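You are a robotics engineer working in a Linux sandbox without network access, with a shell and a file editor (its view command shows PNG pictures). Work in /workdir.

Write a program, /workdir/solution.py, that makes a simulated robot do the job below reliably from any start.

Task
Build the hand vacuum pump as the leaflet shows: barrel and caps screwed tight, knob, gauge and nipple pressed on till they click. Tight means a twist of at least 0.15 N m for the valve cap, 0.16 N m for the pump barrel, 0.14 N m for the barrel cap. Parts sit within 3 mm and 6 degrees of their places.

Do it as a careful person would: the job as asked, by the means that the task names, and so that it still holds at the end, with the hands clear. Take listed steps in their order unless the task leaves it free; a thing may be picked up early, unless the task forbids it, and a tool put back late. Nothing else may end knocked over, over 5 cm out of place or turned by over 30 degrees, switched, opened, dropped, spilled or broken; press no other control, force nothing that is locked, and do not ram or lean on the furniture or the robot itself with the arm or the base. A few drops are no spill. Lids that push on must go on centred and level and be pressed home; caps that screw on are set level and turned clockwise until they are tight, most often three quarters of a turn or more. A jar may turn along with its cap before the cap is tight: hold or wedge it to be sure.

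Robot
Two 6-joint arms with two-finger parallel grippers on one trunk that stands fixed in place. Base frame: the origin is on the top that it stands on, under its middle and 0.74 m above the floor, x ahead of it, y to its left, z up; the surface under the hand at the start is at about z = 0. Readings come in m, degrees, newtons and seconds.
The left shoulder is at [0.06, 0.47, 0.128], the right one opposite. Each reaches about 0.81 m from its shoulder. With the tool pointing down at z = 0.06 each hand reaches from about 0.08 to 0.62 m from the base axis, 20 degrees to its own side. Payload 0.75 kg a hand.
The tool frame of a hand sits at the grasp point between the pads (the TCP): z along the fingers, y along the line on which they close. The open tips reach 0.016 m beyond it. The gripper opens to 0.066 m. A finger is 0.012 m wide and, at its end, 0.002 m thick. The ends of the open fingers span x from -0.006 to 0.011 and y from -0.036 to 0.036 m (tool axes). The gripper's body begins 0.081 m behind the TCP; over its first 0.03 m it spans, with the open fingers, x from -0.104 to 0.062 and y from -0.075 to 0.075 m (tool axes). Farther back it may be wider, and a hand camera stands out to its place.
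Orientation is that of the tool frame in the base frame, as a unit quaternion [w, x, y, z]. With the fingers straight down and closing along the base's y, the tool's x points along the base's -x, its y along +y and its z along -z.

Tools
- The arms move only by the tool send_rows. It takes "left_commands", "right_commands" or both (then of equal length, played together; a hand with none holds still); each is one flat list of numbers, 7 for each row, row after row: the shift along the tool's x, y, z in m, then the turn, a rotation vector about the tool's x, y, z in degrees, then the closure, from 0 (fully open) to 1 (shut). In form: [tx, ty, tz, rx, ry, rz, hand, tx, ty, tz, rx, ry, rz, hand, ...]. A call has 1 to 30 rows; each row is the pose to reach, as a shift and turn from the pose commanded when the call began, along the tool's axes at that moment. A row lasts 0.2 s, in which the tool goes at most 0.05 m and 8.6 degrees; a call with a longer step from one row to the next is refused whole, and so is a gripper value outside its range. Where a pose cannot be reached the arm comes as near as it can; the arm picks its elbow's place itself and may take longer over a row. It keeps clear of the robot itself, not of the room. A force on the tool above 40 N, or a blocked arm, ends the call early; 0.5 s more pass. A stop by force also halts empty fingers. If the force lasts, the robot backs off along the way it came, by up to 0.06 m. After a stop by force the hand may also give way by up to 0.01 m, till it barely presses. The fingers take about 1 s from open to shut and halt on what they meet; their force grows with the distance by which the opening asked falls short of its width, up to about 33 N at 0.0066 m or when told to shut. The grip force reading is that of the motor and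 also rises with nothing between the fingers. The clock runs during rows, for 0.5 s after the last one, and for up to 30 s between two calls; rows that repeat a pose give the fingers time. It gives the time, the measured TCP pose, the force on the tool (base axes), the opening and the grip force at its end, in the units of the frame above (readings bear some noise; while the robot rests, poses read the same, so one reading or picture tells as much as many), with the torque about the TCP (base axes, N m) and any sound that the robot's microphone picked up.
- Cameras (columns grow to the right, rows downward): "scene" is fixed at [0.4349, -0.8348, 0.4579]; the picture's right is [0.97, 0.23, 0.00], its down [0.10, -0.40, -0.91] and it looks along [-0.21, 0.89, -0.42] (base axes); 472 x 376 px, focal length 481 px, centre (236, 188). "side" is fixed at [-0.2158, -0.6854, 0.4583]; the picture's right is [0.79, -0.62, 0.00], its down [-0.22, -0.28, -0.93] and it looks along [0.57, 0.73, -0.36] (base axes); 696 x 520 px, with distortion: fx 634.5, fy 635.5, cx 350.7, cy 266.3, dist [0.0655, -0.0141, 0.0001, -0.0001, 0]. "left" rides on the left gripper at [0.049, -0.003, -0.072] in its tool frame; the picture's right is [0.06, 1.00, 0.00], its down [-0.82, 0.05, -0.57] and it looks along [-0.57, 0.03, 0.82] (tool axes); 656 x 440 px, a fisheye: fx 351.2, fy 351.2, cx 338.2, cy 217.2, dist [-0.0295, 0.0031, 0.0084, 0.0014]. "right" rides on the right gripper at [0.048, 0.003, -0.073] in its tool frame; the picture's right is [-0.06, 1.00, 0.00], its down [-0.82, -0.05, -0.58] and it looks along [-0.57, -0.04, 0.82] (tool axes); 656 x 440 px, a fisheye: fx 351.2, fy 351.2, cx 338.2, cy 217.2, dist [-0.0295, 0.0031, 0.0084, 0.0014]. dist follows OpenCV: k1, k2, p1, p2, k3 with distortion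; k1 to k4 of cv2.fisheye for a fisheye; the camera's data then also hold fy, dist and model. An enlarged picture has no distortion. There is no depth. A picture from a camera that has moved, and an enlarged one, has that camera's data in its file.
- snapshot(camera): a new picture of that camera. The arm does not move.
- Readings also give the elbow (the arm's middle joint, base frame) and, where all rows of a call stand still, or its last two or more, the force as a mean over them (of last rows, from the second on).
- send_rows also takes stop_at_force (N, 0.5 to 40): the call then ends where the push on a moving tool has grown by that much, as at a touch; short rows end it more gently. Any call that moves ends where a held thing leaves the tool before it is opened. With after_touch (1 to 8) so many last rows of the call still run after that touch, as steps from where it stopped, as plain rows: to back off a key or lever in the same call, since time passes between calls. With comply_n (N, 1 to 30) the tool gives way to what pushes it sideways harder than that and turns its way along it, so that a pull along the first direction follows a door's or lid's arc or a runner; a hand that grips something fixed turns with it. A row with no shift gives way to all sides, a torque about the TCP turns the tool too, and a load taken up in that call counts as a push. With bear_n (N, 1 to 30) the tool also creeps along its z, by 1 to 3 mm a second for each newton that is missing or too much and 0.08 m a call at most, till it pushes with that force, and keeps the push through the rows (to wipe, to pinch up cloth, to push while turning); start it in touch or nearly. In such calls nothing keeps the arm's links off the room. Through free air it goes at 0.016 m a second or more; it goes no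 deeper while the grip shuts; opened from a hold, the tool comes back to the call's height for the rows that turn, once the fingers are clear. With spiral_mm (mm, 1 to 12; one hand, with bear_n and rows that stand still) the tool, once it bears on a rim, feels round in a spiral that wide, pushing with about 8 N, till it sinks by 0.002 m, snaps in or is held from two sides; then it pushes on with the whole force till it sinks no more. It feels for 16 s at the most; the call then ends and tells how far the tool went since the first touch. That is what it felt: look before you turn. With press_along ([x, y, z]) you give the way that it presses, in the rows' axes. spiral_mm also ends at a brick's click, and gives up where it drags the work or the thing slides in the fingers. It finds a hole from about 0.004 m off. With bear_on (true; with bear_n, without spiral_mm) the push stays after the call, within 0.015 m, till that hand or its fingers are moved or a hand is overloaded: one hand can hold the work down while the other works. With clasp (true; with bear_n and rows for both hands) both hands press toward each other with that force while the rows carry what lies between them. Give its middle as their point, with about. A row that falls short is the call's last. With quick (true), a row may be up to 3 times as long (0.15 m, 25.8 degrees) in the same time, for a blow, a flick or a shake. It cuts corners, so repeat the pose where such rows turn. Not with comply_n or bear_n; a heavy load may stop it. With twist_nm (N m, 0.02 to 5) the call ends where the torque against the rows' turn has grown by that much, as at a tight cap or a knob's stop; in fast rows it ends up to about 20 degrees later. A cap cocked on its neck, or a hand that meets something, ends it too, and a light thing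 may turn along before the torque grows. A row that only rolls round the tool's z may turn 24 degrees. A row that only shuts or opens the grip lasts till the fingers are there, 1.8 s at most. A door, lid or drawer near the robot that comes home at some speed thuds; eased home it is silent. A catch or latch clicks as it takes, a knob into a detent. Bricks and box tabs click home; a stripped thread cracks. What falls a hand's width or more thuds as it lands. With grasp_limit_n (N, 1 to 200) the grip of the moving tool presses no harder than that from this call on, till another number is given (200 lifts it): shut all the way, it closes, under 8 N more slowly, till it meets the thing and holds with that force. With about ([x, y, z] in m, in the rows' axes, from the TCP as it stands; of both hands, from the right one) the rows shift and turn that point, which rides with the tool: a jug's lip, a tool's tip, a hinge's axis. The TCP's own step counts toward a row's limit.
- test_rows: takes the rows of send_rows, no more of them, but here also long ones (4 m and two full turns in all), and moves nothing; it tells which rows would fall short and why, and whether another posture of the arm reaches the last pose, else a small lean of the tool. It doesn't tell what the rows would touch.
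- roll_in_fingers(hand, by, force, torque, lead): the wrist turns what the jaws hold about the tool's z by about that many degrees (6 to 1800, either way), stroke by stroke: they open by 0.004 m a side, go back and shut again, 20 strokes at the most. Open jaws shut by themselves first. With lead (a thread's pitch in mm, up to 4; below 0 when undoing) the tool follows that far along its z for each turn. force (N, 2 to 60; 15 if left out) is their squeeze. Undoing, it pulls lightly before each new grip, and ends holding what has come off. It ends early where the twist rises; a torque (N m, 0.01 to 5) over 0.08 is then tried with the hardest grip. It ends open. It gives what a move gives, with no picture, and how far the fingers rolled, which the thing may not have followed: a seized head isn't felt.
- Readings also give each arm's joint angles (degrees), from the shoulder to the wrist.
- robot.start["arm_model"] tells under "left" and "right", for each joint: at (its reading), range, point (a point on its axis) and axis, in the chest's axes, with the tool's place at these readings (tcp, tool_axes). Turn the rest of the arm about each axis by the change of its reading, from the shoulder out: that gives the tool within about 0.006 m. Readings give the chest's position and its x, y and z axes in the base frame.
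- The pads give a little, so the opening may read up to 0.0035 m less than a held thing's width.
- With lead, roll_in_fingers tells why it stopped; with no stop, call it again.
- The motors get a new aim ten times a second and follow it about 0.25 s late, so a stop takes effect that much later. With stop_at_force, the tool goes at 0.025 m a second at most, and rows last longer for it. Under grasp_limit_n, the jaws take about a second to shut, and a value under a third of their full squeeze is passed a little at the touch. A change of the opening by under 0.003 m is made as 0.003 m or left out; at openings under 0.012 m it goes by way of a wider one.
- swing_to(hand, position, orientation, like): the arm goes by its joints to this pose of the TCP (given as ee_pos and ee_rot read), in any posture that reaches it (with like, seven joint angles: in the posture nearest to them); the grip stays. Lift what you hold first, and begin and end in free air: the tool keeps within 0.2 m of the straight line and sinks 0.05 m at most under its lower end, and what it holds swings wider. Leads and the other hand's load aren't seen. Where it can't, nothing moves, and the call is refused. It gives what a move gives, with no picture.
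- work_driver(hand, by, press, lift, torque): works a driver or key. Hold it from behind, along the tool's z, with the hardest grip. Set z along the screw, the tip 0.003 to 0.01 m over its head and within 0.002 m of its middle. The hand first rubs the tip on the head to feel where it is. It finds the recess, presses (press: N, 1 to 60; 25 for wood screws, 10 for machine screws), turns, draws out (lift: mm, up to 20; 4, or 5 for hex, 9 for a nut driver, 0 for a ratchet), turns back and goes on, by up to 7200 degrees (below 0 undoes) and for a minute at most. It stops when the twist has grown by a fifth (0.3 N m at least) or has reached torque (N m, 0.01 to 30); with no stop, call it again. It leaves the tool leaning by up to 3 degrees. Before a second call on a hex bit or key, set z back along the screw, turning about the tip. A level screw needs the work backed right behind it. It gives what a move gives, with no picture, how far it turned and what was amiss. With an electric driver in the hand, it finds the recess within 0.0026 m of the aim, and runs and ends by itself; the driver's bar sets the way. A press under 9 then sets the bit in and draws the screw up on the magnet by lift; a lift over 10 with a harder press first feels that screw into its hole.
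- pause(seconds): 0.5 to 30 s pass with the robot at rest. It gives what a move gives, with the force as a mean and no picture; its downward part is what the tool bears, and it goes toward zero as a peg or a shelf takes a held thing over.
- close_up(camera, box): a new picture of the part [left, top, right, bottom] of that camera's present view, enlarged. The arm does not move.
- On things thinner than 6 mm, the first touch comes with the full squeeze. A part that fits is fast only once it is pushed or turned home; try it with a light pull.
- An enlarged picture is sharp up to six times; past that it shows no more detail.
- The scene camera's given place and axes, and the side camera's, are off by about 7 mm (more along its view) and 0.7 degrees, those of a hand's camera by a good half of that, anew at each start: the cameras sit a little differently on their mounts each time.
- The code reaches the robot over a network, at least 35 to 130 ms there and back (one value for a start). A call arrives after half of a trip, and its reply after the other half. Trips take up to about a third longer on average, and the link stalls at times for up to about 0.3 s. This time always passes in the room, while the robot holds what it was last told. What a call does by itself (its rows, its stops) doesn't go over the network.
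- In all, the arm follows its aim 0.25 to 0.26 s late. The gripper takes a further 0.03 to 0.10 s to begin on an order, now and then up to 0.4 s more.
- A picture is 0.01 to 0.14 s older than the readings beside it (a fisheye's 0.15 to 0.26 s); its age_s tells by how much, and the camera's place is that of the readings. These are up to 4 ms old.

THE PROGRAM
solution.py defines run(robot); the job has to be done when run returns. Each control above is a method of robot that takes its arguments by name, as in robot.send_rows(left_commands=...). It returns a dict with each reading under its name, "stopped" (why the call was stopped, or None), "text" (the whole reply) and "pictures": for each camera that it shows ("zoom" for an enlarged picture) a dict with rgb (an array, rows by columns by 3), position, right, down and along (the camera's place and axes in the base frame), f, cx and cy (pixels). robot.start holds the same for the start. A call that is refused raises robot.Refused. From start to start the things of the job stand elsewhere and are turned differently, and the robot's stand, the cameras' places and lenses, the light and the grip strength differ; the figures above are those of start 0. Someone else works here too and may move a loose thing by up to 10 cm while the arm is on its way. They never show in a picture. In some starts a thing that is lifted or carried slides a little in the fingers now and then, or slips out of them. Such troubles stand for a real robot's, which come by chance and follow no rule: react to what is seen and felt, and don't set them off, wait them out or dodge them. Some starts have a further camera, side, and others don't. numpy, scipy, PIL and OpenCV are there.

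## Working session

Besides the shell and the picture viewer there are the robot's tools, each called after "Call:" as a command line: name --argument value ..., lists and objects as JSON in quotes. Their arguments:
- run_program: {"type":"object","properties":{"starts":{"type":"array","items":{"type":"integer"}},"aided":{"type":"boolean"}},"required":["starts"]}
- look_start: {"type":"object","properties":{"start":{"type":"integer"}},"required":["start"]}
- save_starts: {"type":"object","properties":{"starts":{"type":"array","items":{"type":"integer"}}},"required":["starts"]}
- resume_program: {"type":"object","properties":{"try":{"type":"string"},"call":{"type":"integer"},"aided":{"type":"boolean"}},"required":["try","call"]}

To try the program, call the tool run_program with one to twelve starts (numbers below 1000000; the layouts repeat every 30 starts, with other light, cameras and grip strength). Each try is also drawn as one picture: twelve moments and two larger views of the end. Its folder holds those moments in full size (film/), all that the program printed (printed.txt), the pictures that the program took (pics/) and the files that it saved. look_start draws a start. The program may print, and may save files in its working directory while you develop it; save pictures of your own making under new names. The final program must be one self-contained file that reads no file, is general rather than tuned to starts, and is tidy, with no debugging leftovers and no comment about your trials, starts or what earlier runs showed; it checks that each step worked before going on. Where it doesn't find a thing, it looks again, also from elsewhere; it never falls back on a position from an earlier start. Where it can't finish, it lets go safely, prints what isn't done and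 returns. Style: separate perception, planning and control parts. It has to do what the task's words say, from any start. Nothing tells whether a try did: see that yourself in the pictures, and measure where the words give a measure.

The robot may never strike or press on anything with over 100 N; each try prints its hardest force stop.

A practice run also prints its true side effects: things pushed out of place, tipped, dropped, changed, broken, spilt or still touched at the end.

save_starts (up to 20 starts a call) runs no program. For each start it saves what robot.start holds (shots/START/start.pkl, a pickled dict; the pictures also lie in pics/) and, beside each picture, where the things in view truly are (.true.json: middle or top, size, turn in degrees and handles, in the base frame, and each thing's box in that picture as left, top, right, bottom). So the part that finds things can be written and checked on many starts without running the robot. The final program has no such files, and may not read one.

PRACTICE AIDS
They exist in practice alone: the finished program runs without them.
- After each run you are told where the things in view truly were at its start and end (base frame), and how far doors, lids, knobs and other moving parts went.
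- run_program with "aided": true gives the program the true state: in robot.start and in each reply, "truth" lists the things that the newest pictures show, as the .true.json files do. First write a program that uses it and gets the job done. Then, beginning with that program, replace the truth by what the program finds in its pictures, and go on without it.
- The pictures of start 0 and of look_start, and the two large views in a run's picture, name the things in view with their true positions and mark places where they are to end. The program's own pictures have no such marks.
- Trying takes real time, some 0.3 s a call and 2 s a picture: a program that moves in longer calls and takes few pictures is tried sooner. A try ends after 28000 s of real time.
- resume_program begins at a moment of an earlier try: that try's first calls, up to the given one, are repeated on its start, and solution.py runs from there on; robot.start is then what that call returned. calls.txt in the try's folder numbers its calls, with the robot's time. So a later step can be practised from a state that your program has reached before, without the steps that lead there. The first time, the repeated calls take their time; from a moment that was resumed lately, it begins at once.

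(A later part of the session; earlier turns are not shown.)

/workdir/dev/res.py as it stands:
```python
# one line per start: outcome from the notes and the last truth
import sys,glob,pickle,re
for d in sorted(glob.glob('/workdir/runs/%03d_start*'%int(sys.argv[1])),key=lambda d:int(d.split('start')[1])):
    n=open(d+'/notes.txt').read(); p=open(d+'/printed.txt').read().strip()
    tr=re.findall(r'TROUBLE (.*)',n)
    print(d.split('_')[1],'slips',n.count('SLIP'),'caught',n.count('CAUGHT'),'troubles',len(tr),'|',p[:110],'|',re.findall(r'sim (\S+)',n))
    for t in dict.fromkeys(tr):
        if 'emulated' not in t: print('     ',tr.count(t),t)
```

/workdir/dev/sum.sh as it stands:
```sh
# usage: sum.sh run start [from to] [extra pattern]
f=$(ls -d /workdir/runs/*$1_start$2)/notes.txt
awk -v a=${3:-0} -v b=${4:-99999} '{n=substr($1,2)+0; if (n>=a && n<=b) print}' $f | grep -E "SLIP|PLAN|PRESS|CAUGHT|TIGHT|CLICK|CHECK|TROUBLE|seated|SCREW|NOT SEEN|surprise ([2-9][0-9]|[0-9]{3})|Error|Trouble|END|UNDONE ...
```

Call:
run_program --starts '[104,107,111,113,115,118,121,125]' --aided true

```text
start 104: the program ran to its end; ended at 1286 s after 1170 calls; force stops 0; side effects: none; picture: runs/032_start104/film.png
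truly, at the start (base frame, m): pump foot middle [0.348, 0.085, 0.018], turned 87.0 degrees; air filter middle [0.25, 0.265, 0.017], turned -89.0 degrees; inlet valve middle [0.338, 0.266, 0.017], turned -89.0 degrees; outlet valve middle [0.426, 0.267, 0.017], turned -89.0 degrees; piston spring middle [0.27, -0.132, 0.025], turned -90.0 degrees; piston middle [0.446, -0.132, 0.041], turned -90.0 degrees; valve cap middle [0.283, 0.498, 0.015], turned 25.0 degrees; valve cap middle [0.337, 0.362, 0.019], turned -89.0 degrees; pump barrel middle [0.446, -0.228, 0.049], turned -90.0 degrees; barrel cap middle [0.358, -0.228, 0.014], turned -90.0 degrees; pump knob middle [0.358, -0.132, 0.021], turned -90.0 degrees; vacuum gauge middle [0.27, -0.228, 0.019], turned -90.0 degrees; hose nipple middle [0.425, 0.363, 0.021], turned -89.0 degrees; dishcloth middle [0.322, -0.521, 0.018], its own corners [[0.313, -0.433, 0.003], [0.255, -0.556, 0.001], [0.365, -0.616, 0.001], [0.408, -0.407, 0.001]], 29% lying open; pump valve tray middle [0.35, 0.314, 0.006], turned -89.0 degrees; pump barrel tray middle [0.37, -0.18, 0.006], turned -90.0 degrees
truly, at the end (base frame, m): pump foot middle [0.348, 0.085, 0.018], turned 86.0 degrees; air filter middle [0.25, 0.265, 0.017], turned -89.0 degrees; inlet valve middle [0.321, 0.018, 0.031], turned 48.0 degrees; outlet valve middle [0.329, 0.155, 0.031], turned -124.0 degrees; piston spring middle [0.27, -0.132, 0.025], turned -90.0 degrees; piston middle [0.446, -0.132, 0.041], turned -90.0 degrees; valve cap middle [0.338, 0.266, 0.019], turned -75.0 degrees; valve cap middle [0.32, 0.019, 0.034], turned -121.0 degrees; pump barrel middle [0.446, -0.228, 0.049], turned -90.0 degrees; barrel cap middle [0.358, -0.228, 0.014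], turned -90.0 degrees; pump knob middle [0.358, -0.132, 0.021], turned -90.0 degrees; vacuum gauge middle [0.27, -0.228, 0.019], turned -90.0 degrees; hose nipple middle [0.425, 0.363, 0.021], turned -89.0 degrees; dishcloth middle [0.322, -0.521, 0.018], its own corners [[0.313, -0.433, 0.003], [0.255, -0.556, 0.001], [0.365, -0.616, 0.001], [0.408, -0.407, 0.001]], 29% lying open; pump valve tray middle [0.35, 0.314, 0.006], turned -89.0 degrees; pump barrel tray middle [0.37, -0.18, 0.006], turned -90.0 degrees
Stopped, since the valve cap didn't go into its place.  Not done: valve cap, air filter, piston spring, pump barrel, piston, barrel cap, pump knob, hose nipple, vacuum gauge.

start 107: the program ran to its end; ended at 871 s after 613 calls; force stops 0; side effects: none; picture: runs/032_start107/film.png
truly, at the start (base frame, m): pump foot middle [0.38, -0.007, 0.018], turned 106.0 degrees; air filter middle [0.217, 0.191, 0.017], turned -90.0 degrees; inlet valve middle [0.305, 0.191, 0.017], turned -90.0 degrees; outlet valve middle [0.393, 0.191, 0.017], turned -90.0 degrees; piston spring middle [0.22, -0.232, 0.025], turned -90.0 degrees; piston middle [0.396, -0.232, 0.041], turned -90.0 degrees; valve cap middle [0.194, 0.281, 0.019], turned 143.0 degrees; valve cap middle [0.305, 0.287, 0.019], turned -90.0 degrees; pump barrel middle [0.396, -0.328, 0.049], turned -90.0 degrees; barrel cap middle [0.308, -0.328, 0.014], turned -90.0 degrees; pump knob middle [0.308, -0.232, 0.021], turned -90.0 degrees; vacuum gauge middle [0.22, -0.328, 0.019], turned -90.0 degrees; hose nipple middle [0.393, 0.287, 0.021], turned -90.0 degrees; pump valve tray middle [0.317, 0.239, 0.006], turned -90.0 degrees; pump barrel tray middle [0.32,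 -0.28, 0.006], turned -90.0 degrees; hand pump leaflet middle [0.577, 0.26, 0.133], turned -90.0 degrees
truly, at the end (base frame, m): pump foot middle [0.38, -0.007, 0.018], turned 106.0 degrees; air filter middle [0.362, -0.012, 0.031], turned -59.0 degrees; inlet valve middle [0.376, -0.079, 0.031], turned -133.0 degrees; outlet valve middle [0.339, 0.052, 0.031], turned -108.0 degrees; piston spring middle [0.125, -0.004, 0.016], turned 173.0 degrees; piston middle [0.396, -0.232, 0.041], turned -90.0 degrees; valve cap middle [0.338, 0.052, 0.034], turned -176.0 degrees; valve cap middle [0.377, -0.078, 0.034], turned 14.0 degrees; pump barrel middle [0.396, -0.328, 0.049], turned -90.0 degrees; barrel cap middle [0.308, -0.328, 0.014], turned -90.0 degrees; pump knob middle [0.308, -0.232, 0.021], turned -90.0 degrees; vacuum gauge middle [0.22, -0.328, 0.019], turned -90.0 degrees; hose nipple middle [0.393, 0.287, 0.021], turned -90.0 degrees; dishcloth middle [0.273, -0.62, 0.018], its own corners [[0.263, -0.533, 0.003], [0.205, -0.656, 0.001], [0.315, -0.716, 0.001], [0.358, -0.506, 0.001]], 29% lying open; pump barrel tray middle [0.32, -0.28, 0.006], turned -90.0 degrees; pump valve tray middle [0.317, 0.239, 0.006], turned -90.0 degrees
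Stopped, since the piston spring wasn't where it had been.  Not done: piston spring, pump barrel, piston, barrel cap, pump knob, hose nipple, vacuum gauge.

start 111: the program ran to its end; ended at 622 s after 413 calls; force stops 0; side effects: none; picture: runs/032_start111/film.png
truly, at the start (base frame, m): pump foot middle [0.335, -0.102, 0.018], turned 2.0 degrees; air filter middle [0.268, 0.088, 0.017], turned -90.0 degrees; inlet valve middle [0.356, 0.088, 0.017], turned -90.0 degrees; outlet valve middle [0.444, 0.088, 0.017], turned -90.0 degrees; piston spring middle [0.27, -0.332, 0.025], turned -90.0 degrees; piston middle [0.446, -0.332, 0.041], turned -90.0 degrees; valve cap middle [0.268, 0.184, 0.019], turned -90.0 degrees; valve cap middle [0.356, 0.184, 0.019], turned -90.0 degrees; pump barrel middle [0.446, -0.428, 0.049], turned -90.0 degrees; barrel cap middle [0.358, -0.428, 0.014], turned -90.0 degrees; pump knob middle [0.358, -0.332, 0.021], turned -90.0 degrees; vacuum gauge middle [0.27, -0.428, 0.019], turned -90.0 degrees; hose nipple middle [0.444, 0.184, 0.021], turned -90.0 degrees; pump valve tray middle [0.368, 0.136, 0.006], turned -90.0 degrees; hand pump leaflet middle [0.627, 0.16, 0.133], turned -90.0 degrees; pump barrel tray middle [0.37, -0.38, 0.006], turned -90.0 degrees
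truly, at the end (base frame, m): pump foot middle [0.335, -0.101, 0.018], turned 2.0 degrees; air filter middle [0.294, -0.056, 0.03], turned -91.0 degrees; inlet valve middle [0.266, -0.082, 0.031], turned -127.0 degrees; outlet valve middle [0.402, -0.075, 0.031], turned 155.0 degrees; piston spring middle [0.27, -0.332, 0.025], turned -90.0 degrees; piston middle [0.446, -0.332, 0.041], turned -90.0 degrees; valve cap middle [0.402, -0.076, 0.034], turned -80.0 degrees; valve cap middle [0.266, -0.081, 0.034], turned -129.0 degrees; pump barrel middle [0.446, -0.428, 0.049], turned -90.0 degrees; barrel cap middle [0.358, -0.428, 0.014], turned -90.0 degrees; pump knob middle [0.358, -0.332, 0.021], turned -90.0 degrees; vacuum gauge middle [0.27, -0.428, 0.019], turned -90.0 degrees; hose nipple middle [0.444, 0.184, 0.021], turned -90.0 degrees; pump barrel tray middle [0.37, -0.38, 0.006], turned -90.0 degrees; dishcloth middle [0.322, -0.721, 0.018], its own corners [[0.313, -0.633, 0.003], [0.255, -0.756, 0.001], [0.365, -0.816, 0.001], [0.408, -0.607, 0.001]], 29% lying open; pump valve tray middle [0.368, 0.136, 0.006], turned -90.0 degrees
Stopped, since no arm can stand the air filter up.  Not done: air filter, piston spring, pump barrel, piston, barrel cap, pump knob, hose nipple, vacuum gauge.

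start 113: the program ran to its end; ended at 1327 s after 1130 calls; force stops 0; side effects: none; picture: runs/032_start113/film.png
truly, at the start (base frame, m): pump foot middle [0.311, -0.022, 0.018], turned -32.0 degrees; air filter middle [0.214, 0.187, 0.017], turned -86.0 degrees; inlet valve middle [0.302, 0.193, 0.017], turned -86.0 degrees; outlet valve middle [0.39, 0.199, 0.017], turned -86.0 degrees; piston spring middle [0.22, -0.232, 0.025], turned -90.0 degrees; piston middle [0.396, -0.232, 0.041], turned -90.0 degrees; valve cap middle [0.193, 0.233, 0.019], turned 110.0 degrees; valve cap middle [0.295, 0.289, 0.019], turned -86.0 degrees; pump barrel middle [0.396, -0.328, 0.049], turned -90.0 degrees; barrel cap middle [0.308, -0.328, 0.014], turned -90.0 degrees; pump knob middle [0.308, -0.232, 0.021], turned -90.0 degrees; vacuum gauge middle [0.22, -0.328, 0.019], turned -90.0 degrees; hose nipple middle [0.383, 0.295, 0.021], turned -86.0 degrees; pump valve tray middle [0.311, 0.242, 0.006], turned -86.0 degrees; pump barrel tray middle [0.32, -0.28, 0.006], turned -90.0 degrees; hand pump leaflet middle [0.577, 0.26, 0.133], turned -90.0 degrees
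truly, at the end (base frame, m): pump foot middle [0.311, -0.021, 0.018], turned -32.0 degrees; air filter middle [0.215, 0.186, 0.017], turned -86.0 degrees; inlet valve middle [0.265, 0.034, 0.031], turned -57.0 degrees; outlet valve middle [0.38, -0.037, 0.031], turned 131.0 degrees; piston spring middle [0.22, -0.232, 0.025], turned -90.0 degrees; piston middle [0.396, -0.232, 0.041], turned -90.0 degrees; valve cap middle [0.265, 0.035, 0.034], turned 112.0 degrees; valve cap middle [0.286, 0.201, 0.019], turned 88.0 degrees; pump barrel middle [0.396, -0.328, 0.049], turned -90.0 degrees; barrel cap middle [0.308, -0.328, 0.014], turned -90.0 degrees; pump knob middle [0.308, -0.232, 0.021], turned -90.0 degrees; vacuum gauge middle [0.22, -0.328, 0.019], turned -90.0 degrees; hose nipple middle [0.384, 0.294, 0.021], turned -86.0 degrees; dishcloth middle [0.273, -0.62, 0.018], its own corners [[0.263, -0.533, 0.003], [0.205, -0.656, 0.001], [0.315, -0.716, 0.001], [0.358, -0.506, 0.001]], 29% lying open; pump barrel tray middle [0.32, -0.28, 0.006], turned -90.0 degrees; pump valve tray middle [0.311, 0.241, 0.006], turned -86.0 degrees
Stopped, since the valve cap didn't go into its place.  Not done: valve cap, air filter, piston spring, pump barrel, piston, barrel cap, pump knob, hose nipple, vacuum gauge.

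start 115: the program ran to its end; ended at 330 s after 225 calls; force stops 0; side effects: none; picture: runs/032_start115/film.png
truly, at the start (base frame, m): pump foot middle [0.35, 0.011, 0.018], turned 36.0 degrees; air filter middle [0.254, 0.208, 0.017], turned -90.0 degrees; inlet valve middle [0.342, 0.207, 0.017], turned -90.0 degrees; outlet valve middle [0.43, 0.207, 0.017], turned -90.0 degrees; piston spring middle [0.27, -0.182, 0.025], turned -90.0 degrees; piston middle [0.446, -0.182, 0.041], turned -90.0 degrees; valve cap middle [0.251, 0.34, 0.019], turned -106.0 degrees; valve cap middle [0.343, 0.303, 0.019], turned -90.0 degrees; pump barrel middle [0.446, -0.278, 0.049], turned -90.0 degrees; barrel cap middle [0.358, -0.278, 0.014], turned -90.0 degrees; pump knob middle [0.358, -0.182, 0.021], turned -90.0 degrees; vacuum gauge middle [0.27, -0.278, 0.019], turned -90.0 degrees; hose nipple middle [0.431, 0.303, 0.021], turned -90.0 degrees; pump valve tray middle [0.354, 0.255, 0.006], turned -90.0 degrees; pump barrel tray middle [0.37, -0.23, 0.006], turned -90.0 degrees; hand pump leaflet middle [0.625, 0.331, 0.133], turned -88.0 degrees
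truly, at the end (base frame, m): pump foot middle [0.35, 0.011, 0.018], turned 36.0 degrees; air filter middle [0.255, 0.207, 0.017], turned -90.0 degrees; inlet valve middle [0.357, 0.196, 0.012], turned -20.0 degrees; outlet valve middle [0.458, 0.209, 0.012], turned -84.0 degrees; piston spring middle [0.27, -0.182, 0.025], turned -90.0 degrees; piston middle [0.446, -0.182, 0.041], turned -90.0 degrees; valve cap middle [0.251, 0.339, 0.019], turned -106.0 degrees; valve cap middle [0.343, 0.303, 0.019], turned -90.0 degrees; pump barrel middle [0.446, -0.278, 0.049], turned -90.0 degrees; barrel cap middle [0.358, -0.278, 0.014], turned -90.0 degrees; pump knob middle [0.358, -0.182, 0.021], turned -90.0 degrees; vacuum gauge middle [0.27, -0.278, 0.019], turned -90.0 degrees; hose nipple middle [0.431, 0.302, 0.021], turned -90.0 degrees; dishcloth middle [0.323, -0.57, 0.018], its own corners [[0.313, -0.483, 0.003], [0.255, -0.606, 0.001], [0.365, -0.666, 0.001], [0.408, -0.456, 0.001]], 29% lying open; pump valve tray middle [0.355, 0.255, 0.006], turned -90.0 degrees; pump barrel tray middle [0.37, -0.23, 0.006], turned -90.0 degrees
Stopped, since the inlet valve wasn't gripped.  Not done: inlet valve, outlet valve, valve cap, valve cap, air filter, piston spring, pump barrel, piston, barrel cap, pump knob, hose nipple, vacuum gauge.

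start 118: the program ran to its end; ended at 258 s after 185 calls; force stops 0; side effects: none; picture: runs/032_start118/film.png
truly, at the start (base frame, m): pump foot middle [0.274, -0.054, 0.018], turned 55.0 degrees; air filter middle [0.199, 0.156, 0.017], turned -94.0 degrees; inlet valve middle [0.287, 0.149, 0.017], turned -94.0 degrees; outlet valve middle [0.374, 0.143, 0.017], turned -94.0 degrees; piston spring middle [0.216, -0.285, 0.025], turned -89.0 degrees; piston middle [0.392, -0.283, 0.041], turned -89.0 degrees; valve cap middle [0.128, 0.197, 0.015], turned -89.0 degrees; valve cap middle [0.294, 0.245, 0.019], turned -94.0 degrees; pump barrel middle [0.393, -0.379, 0.049], turned -89.0 degrees; barrel cap middle [0.305, -0.38, 0.014], turned -89.0 degrees; pump knob middle [0.304, -0.284, 0.021], turned -89.0 degrees; vacuum gauge middle [0.217, -0.381, 0.019], turned -89.0 degrees; hose nipple middle [0.382, 0.238, 0.021], turned -94.0 degrees; pump valve tray middle [0.302, 0.196, 0.006], turned -94.0 degrees; hand pump leaflet middle [0.579, 0.216, 0.133], turned -89.0 degrees; pump barrel tray middle [0.316, -0.332, 0.006], turned -89.0 degrees
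truly, at the end (base frame, m): pump foot middle [0.274, -0.054, 0.018], turned 55.0 degrees; air filter middle [0.199, 0.156, 0.017], turned -94.0 degrees; inlet valve middle [0.217, -0.098, 0.031], turned -83.0 degrees; outlet valve middle [0.257, -0.042, 0.031], turned -123.0 degrees; piston spring middle [0.216, -0.285, 0.025], turned -89.0 degrees; piston middle [0.392, -0.283, 0.041], turned -89.0 degrees; valve cap middle [0.128, 0.197, 0.015], turned -89.0 degrees; valve cap middle [0.294, 0.245, 0.019], turned -94.0 degrees; pump barrel middle [0.393, -0.379, 0.049], turned -89.0 degrees; barrel cap middle [0.305, -0.38, 0.014], turned -89.0 degrees; pump knob middle [0.304, -0.284, 0.021], turned -89.0 degrees; vacuum gauge middle [0.217, -0.381, 0.019], turned -89.0 degrees; hose nipple middle [0.382, 0.238, 0.021], turned -94.0 degrees; pump barrel tray middle [0.316, -0.332, 0.006], turned -89.0 degrees; dishcloth middle [0.272, -0.671, 0.018], its own corners [[0.263, -0.583, 0.003], [0.205, -0.706, 0.001], [0.315, -0.766, 0.001], [0.358, -0.557, 0.001]], 29% lying open; pump valve tray middle [0.302, 0.196, 0.006], turned -94.0 degrees
Stopped, since no arm can stand the outlet valve up.  Not done: outlet valve, valve cap, valve cap, air filter, piston spring, pump barrel, piston, barrel cap, pump knob, hose nipple, vacuum gauge.

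start 121: the program ran to its end; ended at 968 s after 667 calls; force stops 0; side effects: none; picture: runs/032_start121/film.png
truly, at the start (base frame, m): pump foot middle [0.343, -0.104, 0.018], turned -22.0 degrees; air filter middle [0.27, 0.142, 0.017], turned -90.0 degrees; inlet valve middle [0.358, 0.142, 0.017], turned -90.0 degrees; outlet valve middle [0.446, 0.142, 0.017], turned -90.0 degrees; piston spring middle [0.27, -0.282, 0.025], turned -90.0 degrees; piston middle [0.446, -0.282, 0.041], turned -90.0 degrees; valve cap middle [0.275, 0.332, 0.015], turned -14.0 degrees; valve cap middle [0.358, 0.238, 0.019], turned -90.0 degrees; pump barrel middle [0.446, -0.378, 0.049], turned -90.0 degrees; barrel cap middle [0.358, -0.378, 0.014], turned -90.0 degrees; pump knob middle [0.358, -0.282, 0.021], turned -90.0 degrees; vacuum gauge middle [0.27, -0.378, 0.019], turned -90.0 degrees; hose nipple middle [0.446, 0.238, 0.021], turned -90.0 degrees; pump valve tray middle [0.37, 0.19, 0.006], turned -90.0 degrees; pump barrel tray middle [0.37, -0.33, 0.006], turned -90.0 degrees; hand pump leaflet middle [0.627, 0.21, 0.133], turned -90.0 degrees
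truly, at the end (base frame, m): pump foot middle [0.343, -0.104, 0.018], turned -22.0 degrees; air filter middle [0.351, -0.086, 0.031], turned 130.0 degrees; inlet valve middle [0.289, -0.057, 0.031], turned -68.0 degrees; outlet valve middle [0.415, -0.109, 0.031], turned -77.0 degrees; piston spring middle [0.315, -0.104, 0.033], turned 1.0 degrees; piston middle [0.446, -0.282, 0.041], turned -90.0 degrees; valve cap middle [0.415, -0.108, 0.034], turned 91.0 degrees; valve cap middle [0.289, -0.057, 0.034], turned -116.0 degrees; pump barrel middle [0.446, -0.378, 0.049], turned -90.0 degrees; barrel cap middle [0.358, -0.378, 0.014], turned -90.0 degrees; pump knob middle [0.358, -0.282, 0.021], turned -90.0 degrees; vacuum gauge middle [0.27, -0.378, 0.019], turned -90.0 degrees; hose nipple middle [0.446, 0.238, 0.021], turned -90.0 degrees; pump barrel tray middle [0.37, -0.33, 0.006], turned -90.0 degrees; dishcloth middle [0.323, -0.67, 0.018], its own corners [[0.313, -0.583, 0.003], [0.255, -0.706, 0.001], [0.365, -0.766, 0.001], [0.408, -0.556, 0.001]], 29% lying open; pump valve tray middle [0.371, 0.19, 0.006], turned -90.0 degrees
Stopped, since no arm can stand the piston spring up.  Not done: piston spring, pump barrel, piston, barrel cap, pump knob, hose nipple, vacuum gauge.

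start 125: the program ran to its end; ended at 1345 s after 911 calls; force stops 1, the hardest at 40 N; side effects: none; picture: runs/032_start125/film.png
truly, at the start (base frame, m): pump foot middle [0.329, 0.06, 0.018], turned 146.0 degrees; air filter middle [0.27, 0.292, 0.017], turned -90.0 degrees; inlet valve middle [0.358, 0.292, 0.017], turned -90.0 degrees; outlet valve middle [0.446, 0.292, 0.017], turned -90.0 degrees; piston spring middle [0.27, -0.132, 0.025], turned -90.0 degrees; piston middle [0.446, -0.132, 0.041], turned -90.0 degrees; valve cap middle [0.309, 0.387, 0.019], turned 168.0 degrees; valve cap middle [0.358, 0.388, 0.019], turned -90.0 degrees; pump barrel middle [0.446, -0.228, 0.049], turned -90.0 degrees; barrel cap middle [0.358, -0.228, 0.014], turned -90.0 degrees; pump knob middle [0.358, -0.132, 0.021], turned -90.0 degrees; vacuum gauge middle [0.27, -0.228, 0.019], turned -90.0 degrees; hose nipple middle [0.446, 0.388, 0.021], turned -90.0 degrees; dishcloth middle [0.322, -0.521, 0.018], its own corners [[0.313, -0.433, 0.003], [0.255, -0.556, 0.001], [0.365, -0.616, 0.001], [0.408, -0.407, 0.001]], 29% lying open; pump valve tray middle [0.37, 0.34, 0.006], turned -90.0 degrees; hand pump leaflet middle [0.627, 0.36, 0.133], turned -90.0 degrees
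truly, at the end (base frame, m): pump foot middle [0.323, 0.083, 0.018], turned 132.0 degrees; air filter middle [0.309, 0.07, 0.031], turned -97.0 degrees; inlet valve middle [0.351, 0.017, 0.031], turned 88.0 degrees; outlet valve middle [0.26, 0.117, 0.031], turned -102.0 degrees; piston spring middle [0.309, 0.069, 0.055], turned -62.0 degrees; piston middle [0.309, 0.071, 0.113], turned -74.0 degrees; valve cap middle [0.352, 0.017, 0.034], turned 131.0 degrees; valve cap middle [0.26, 0.118, 0.034], turned -114.0 degrees; pump barrel middle [0.309, 0.07, 0.063], turned -85.0 degrees; barrel cap middle [0.309, 0.07, 0.106], turned -34.0 degrees; pump knob middle [0.309, 0.071, 0.153], turned -63.0 degrees; vacuum gauge middle [0.323, 0.137, 0.039], turned -138.0 degrees; hose nipple middle [0.376, 0.08, 0.042], turned 1.0 degrees; dishcloth middle [0.322, -0.521, 0.018], its own corners [[0.313, -0.433, 0.003], [0.255, -0.556, 0.001], [0.365, -0.616, 0.001], [0.408, -0.407, 0.001]], 29% lying open; pump valve tray middle [0.37, 0.34, 0.006], turned -90.0 degrees; pump barrel tray middle [0.37, -0.18, 0.006], turned -90.0 degrees
```

```bash
cd /workdir; python3 dev/res.py 32; for s in 104 113; do echo "== $s"; W=160 sh dev/sum.sh 032 $s 0 99999 "stray|illusion|in hand" | awk '/SLIP valve cap/{p=1} p' | grep -vE "TIGHT|SCREW" | head -24; done
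```

```text
start104 slips 2 caught 70 troubles 9 | Stopped, since the valve cap didn't go into its place.  Not done: valve cap, air filter, piston spring, pump b | ['1285.9']
      7 the valve cap didn't go into its place
start107 slips 2 caught 0 troubles 9 | Stopped, since the piston spring wasn't where it had been.  Not done: piston spring, pump barrel, piston, barr | ['871.1']
      7 the piston spring wasn't where it had been
start111 slips 2 caught 0 troubles 9 | Stopped, since no arm can stand the air filter up.  Not done: air filter, piston spring, pump barrel, piston,  | ['622.3']
      7 no arm can stand the air filter up
start113 slips 3 caught 40 troubles 14 | Stopped, since the valve cap didn't go into its place.  Not done: valve cap, air filter, piston spring, pump b | ['1326.6']
      1 the inlet valve wasn't where it had been
      1 the inlet valve wasn't gripped
      1 the outlet valve wasn't where it had been
      3 the valve cap wasn't where it had been
      1 the valve cap slipped out of the fingers
      4 the valve cap didn't go into its place
start115 slips 0 caught 0 troubles 8 | Stopped, since the inlet valve wasn't gripped.  Not done: inlet valve, outlet valve, valve cap, valve cap, air | ['330.4']
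      5 the inlet valve wasn't where it had been
      2 the inlet valve wasn't gripped
      1 the inlet valve slipped out of the fingers
start118 slips 1 caught 0 troubles 8 | Stopped, since no arm can stand the outlet valve up.  Not done: outlet valve, valve cap, valve cap, air filter | ['257.6']
      1 the outlet valve wasn't gripped
      6 no arm can stand the outlet valve up
start121 slips 3 caught 0 troubles 12 | Stopped, since no arm can stand the piston spring up.  Not done: piston spring, pump barrel, piston, barrel ca | ['968.4']
      1 the valve cap wasn't where it had been
      1 the air filter wasn't where it had been
      3 the piston spring wasn't where it had been
      4 no arm can stand the piston spring up
start125 slips 3 caught 0 troubles 7 |  | ['1345.1']
      1 the valve cap slipped out of the fingers
      1 the valve cap didn't get tight
      1 the air filter wasn't where it had been
      1 the pump barrel wasn't where it had been
== 104
[273] SLIP valve cap 12 14 [328.51 179.96 75.42]
[275] TROUBLE slipped (emulated)
[282] stray valve cap match 0.95 [343.32 232.98 15.11] [0.00 0.00 -1.00] TRUE valve cap [6.00 -5.00 -4.00] z 4 tilt 180
[283] stray valve cap match 0.94 [343.17 233.11 18.77] [-0.00 0.00 1.00] TRUE valve cap [6.00 -5.00 -0.00] z 4 tilt 180
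[284] stray valve cap match 0.81 [340.11 234.65 19.22] [-0.88 0.48 0.00] TRUE valve cap [3.00 -3.00 0.00] z 4 tilt 180
[285] stray valve cap match 0.57 [341.70 234.02 20.70] [0.86 -0.51 0.00] TRUE valve cap [5.00 -4.00 2.00] z 4 tilt 180
[288] stray valve cap match 0.80 [339.98 234.62 19.41] [-0.89 0.45 0.00] TRUE valve cap [3.00 -3.00 0.00] z 4 tilt 180
[289] stray valve cap match 0.56 [341.61 234.13 20.91] [0.86 -0.51 0.00] TRUE valve cap [5.00 -4.00 2.00] z 4 tilt 180
[290] stray valve cap match 0.79 [340.01 234.51 19.37] [-0.89 0.46 0.00] TRUE valve cap [3.00 -3.00 0.00] z 4 tilt 180
[291] stray valve cap match 0.57 [341.70 233.96 20.80] [0.87 -0.50 0.00] TRUE valve cap [5.00 -4.00 2.00] z 4 tilt 180
[291] PLAN valve cap left cost 0.0 pitch 0 take -40 give -80
[311] in hand valve cap match 0.56 [-0.44 0.74 0.21] [-0.09 -0.04]
[317] in hand valve cap match 0.58 [0.28 -0.41 -0.09] [-0.15 -0.04]
[322] CAUGHT valve cap 44.7 rim 31.3 attempt 0 force 8
[328] in hand valve cap match 0.53 [-0.84 0.15 1.41] [-0.26 0.04]
[332] CAUGHT valve cap 45.7 rim 31.3 attempt 1 force 8
[338] in hand valve cap match 0.56 [0.22 -0.17 0.12] [-0.18 0.02]
[343] CAUGHT valve cap 46.0 rim 31.3 attempt 2 force 8
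[349] in hand valve cap match 0.58 [0.06 -0.38 -0.55] [-0.11 -0.03]
[354] CAUGHT valve cap 45.4 rim 31.3 attempt 3 force 8
[360] in hand valve cap match 0.55 [-0.00 0.47 0.14] [-0.05 0.00]
[365] CAUGHT valve cap 45.6 rim 31.3 attempt 4 force 8
[371] in hand valve cap match 0.59 [0.12 -0.44 0.12] [-0.03 -0.02]
[376] CAUGHT valve cap 45.5 rim 31.3 attempt 5 force 8
== 113
[364] SLIP valve cap 1 11 [190.33 233.25 41.19]
[366] TROUBLE slipped (emulated)
[373] stray valve cap match 0.88 [190.59 231.85 16.97] [-0.00 0.00 1.00] TRUE valve cap [-2.00 -0.00 -2.00] z 4 tilt 0
[374] stray valve cap match 0.65 [190.61 231.74 13.15] [0.00 0.00 -1.00] TRUE valve cap [-2.00 -0.00 -6.00] z 4 tilt 0
[375] stray valve cap match 0.62 [191.60 229.51 7.57] [0.13 0.93 0.34] TRUE valve cap [-1.00 -2.00 -11.00] z 4 tilt 0
[379] stray valve cap match 0.52 [190.06 231.84 20.42] [0.99 -0.17 0.00] TRUE valve cap [-3.00 -0.00 1.00] z 4 tilt 0
[380] PLAN valve cap left cost 0.0 pitch 0 take -71 give -45
[398] in hand valve cap match 0.78 [-0.36 0.40 -0.08] [0.14 -0.08]
[402] in hand valve cap match 0.81 [-0.31 -0.25 0.08] [0.10 -0.02]
[409] seated valve cap 24.1 rest 24.0 attempt 0 force 4
[415] CHECK valve cap match 0.90 [0.31 -0.52 -0.21] tilt 0.3 TRUE valve cap [-2.00 0.00 -1.00] z 24 tilt 0
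[451] CHECK valve cap match 0.88 [0.74 0.10 -0.78] tilt 0.1 TRUE valve cap [-2.00 0.00 -0.00] z 20 tilt 0
[451] PLAN valve cap left cost 0.5 pitch 15 take -61 give -98
[456] TROUBLE the valve cap wasn't where it had been
[456] PLAN valve cap left cost 0.5 pitch 15 take -18 give -98
[471] SLIP valve cap 7 14 [338.55 119.27 56.40]
[473] TROUBLE slipped (emulated)
[483] stray valve cap match 0.64 [352.57 59.13 26.58] [-0.30 0.95 -0.00] TRUE valve cap [-19.00 3.00 11.00] z -5 tilt 90
[484] PLAN valve cap left cost 2.5 pitch -2 take -72 release [267.58 199.92 20.03] tilt 90
[489] TROUBLE the valve cap wasn't where it had been
[489] PLAN valve cap left cost 2.7 pitch 23 take -152 ENDS release [267.58 199.92 19.98] tilt 90
[504] TROUBLE the valve cap slipped out of the fingers
[511] stray valve cap match 0.83 [378.63 46.64 12.32] [-0.00 -0.00 -1.00] TRUE valve cap [7.00 -9.00 -4.00] z -5 tilt 90
[512] stray valve cap match 0.59 [378.76 46.51 15.27] [-0.00 0.00 1.00] TRUE valve cap [7.00 -9.00 -1.00] z -5 tilt 90
```

```bash
cd /workdir; show(){ awk -v a=$2 -v b=$3 '{n=substr($1,2)+0; if (n>=a && n<=b) print}' runs/032_start$1/notes.txt | grep -E "$4" | sed -E 's/ +/ /g; s/\[ /[/g' | cut -c1-${W:-150}; }; echo 115; show 115 60 190 "PLAN|TROUBLE|confirm|grip|stray|in hand|illusion|>>" | head -36; echo 125;  show 125 0 9999 "SLIP|TROUBLE|>> [^h]*(force|Force)|surprise ([4-9][0-9]|[0-9]{3})" | head -20
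```

```text
115
[81] PLAN inlet valve left cost 0.2 pitch 0 take -43 give -56
[86] confirm inlet valve match 0.00 [-24.30 -20.82 -0.31] [318.84 189.45 3.69] tilt 0.0 TRUE air filter [65.00 -19.00 -0.00] z 4 tilt 0
[86] TROUBLE the inlet valve wasn't where it had been
[91] stray inlet valve match 0.63 [376.36 311.57 17.16] [0.34 0.00 -0.94] TRUE inlet valve [-18.00 20.00 0.00] z 4 tilt 0
[92] stray inlet valve match 0.83 [379.93 310.27 24.66] [-0.34 0.03 0.94] TRUE inlet valve [-14.00 18.00 8.00] z 4 tilt 0
[92] PLAN inlet valve left cost 0.9 pitch 6 take 175 release [342.92 210.27 4.10] tilt 1
[97] confirm inlet valve match 0.64 [17.89 -13.18 -8.19] [402.29 296.72 4.11] tilt 19.9 TRUE inlet valve [4.00 5.00 -1.00] z 4 tilt 0
[97] TROUBLE the inlet valve wasn't where it had been
[97] PLAN inlet valve left cost 0.2 pitch 6 take 0 release [342.89 210.27 4.11] tilt 1
[103] confirm inlet valve match 0.82 [-14.41 6.41 -2.25] [387.88 303.13 1.86] tilt 19.8 TRUE inlet valve [-11.00 11.00 -3.00] z 4 tilt 0
[103] TROUBLE the inlet valve wasn't where it had been
[103] PLAN inlet valve left cost 0.6 pitch 15 take -179 release [343.00 210.17 4.08] tilt 1
[109] confirm inlet valve match 0.94 [8.56 -5.98 0.38] [396.37 297.14 2.41] tilt 1.6 TRUE inlet valve [2.00 5.00 -1.00] z 4 tilt 0
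[109] TROUBLE the inlet valve wasn't where it had been
[109] PLAN inlet valve left cost 0.2 pitch 0 take 3 give -56
[115] confirm inlet valve match 0.92 [-14.55 5.56 1.62] [381.50 302.88 4.02] tilt 0.3 TRUE inlet valve [-12.00 11.00 0.00] z 4 tilt 0
[115] TROUBLE the inlet valve wasn't where it had been
[115] PLAN inlet valve left cost 0.4 pitch 0 take -27 give -56
[120] confirm inlet valve match 0.90 [2.42 3.47 -1.10] [383.97 306.30 2.93] tilt 0.3 TRUE inlet valve [-10.00 14.00 -1.00] z 4 tilt 0
[124] confirm inlet valve match 0.92 [-0.14 -0.50 -0.20] [383.80 305.74 2.72] tilt 0.3 TRUE inlet valve [-10.00 14.00 -1.00] z 4 tilt 0
[131] TROUBLE the inlet valve wasn't gripped
[136] stray inlet valve match 0.95 [388.60 307.97 12.78] [0.00 0.01 -1.00] TRUE inlet valve [-10.00 15.00 -4.00] z 4 tilt 0
[137] stray inlet valve match 0.95 [388.72 307.85 12.56] [-0.00 -0.01 1.00] TRUE inlet valve [-10.00 15.00 -4.00] z 4 tilt 0
[138] stray inlet valve match 0.81 [386.02 309.01 23.78] [-0.77 0.36 0.53] TRUE inlet valve [-13.00 16.00 7.00] z 4 tilt 0
[139] stray inlet valve match 0.81 [386.17 308.89 23.60] [0.77 -0.35 -0.53] TRUE inlet valve [-13.00 16.00 7.00] z 4 tilt 0
[140] stray inlet valve match 0.80 [387.77 308.12 21.97] [0.79 -0.36 -0.50] TRUE inlet valve [-11.00 15.00 5.00] z 4 tilt 0
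[141] stray inlet valve match 0.71 [391.14 306.86 15.44] [-0.79 0.34 0.50] TRUE inlet valve [-8.00 14.00 -2.00] z 4 tilt 0
[141] PLAN inlet valve left cost 0.5 pitch 8 take -16 give -66
[146] confirm inlet valve match 0.92 [-0.81 -2.35 1.61] [387.40 305.73 1.61] tilt 0.2 TRUE inlet valve [-12.00 13.00 -2.00] z 4 tilt 0
[150] confirm inlet valve match 0.93 [0.18 -0.61 0.79] [387.57 305.07 2.40] tilt 0.3 TRUE inlet valve [-11.00 12.00 -1.00] z 4 tilt 0
[154] gripped inlet valve 12.6
[156] send_rows >> stopped in row 5 (left hand): the held thing left the tool; the commanded pose is now the measured one
[156] TROUBLE the inlet valve slipped out of the fingers
[169] stray inlet valve match 0.93 [456.54 78.58 5.09] [-0.61 0.79 0.00] TRUE inlet valve [5.00 15.00 -3.00] z -2 tilt 90
[170] stray inlet valve match 0.93 [456.55 78.53 5.01] [0.61 -0.79 -0.00] TRUE inlet valve [5.00 15.00 -3.00] z -2 tilt 90
[171] stray inlet valve match 0.82 [448.46 96.96 15.27] [-0.10 0.70 0.71] TRUE inlet valve [-4.00 33.00 7.00] z -2 tilt 90
125
[101] SLIP inlet valve 11 14 [365.62 47.89 62.59]
[103] TROUBLE slipped (emulated)
[291] SLIP valve cap 10 13 [275.83 132.47 70.36]
[293] TROUBLE slipped (emulated)
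[323] TROUBLE the valve cap slipped out of the fingers
[432] TROUBLE the valve cap didn't get tight
[434] foot left support 0.68 n 490 miss [17.20 -16.09 -0.15] [-0.15 -0.20 -13.31] surprise 6337
[464] TROUBLE the air filter wasn't where it had been
[570] TROUBLE the pump barrel wasn't where it had been
[854] SLIP vacuum gauge 5 16 [289.45 -98.77 141.30]
[856] TROUBLE slipped (emulated)
```

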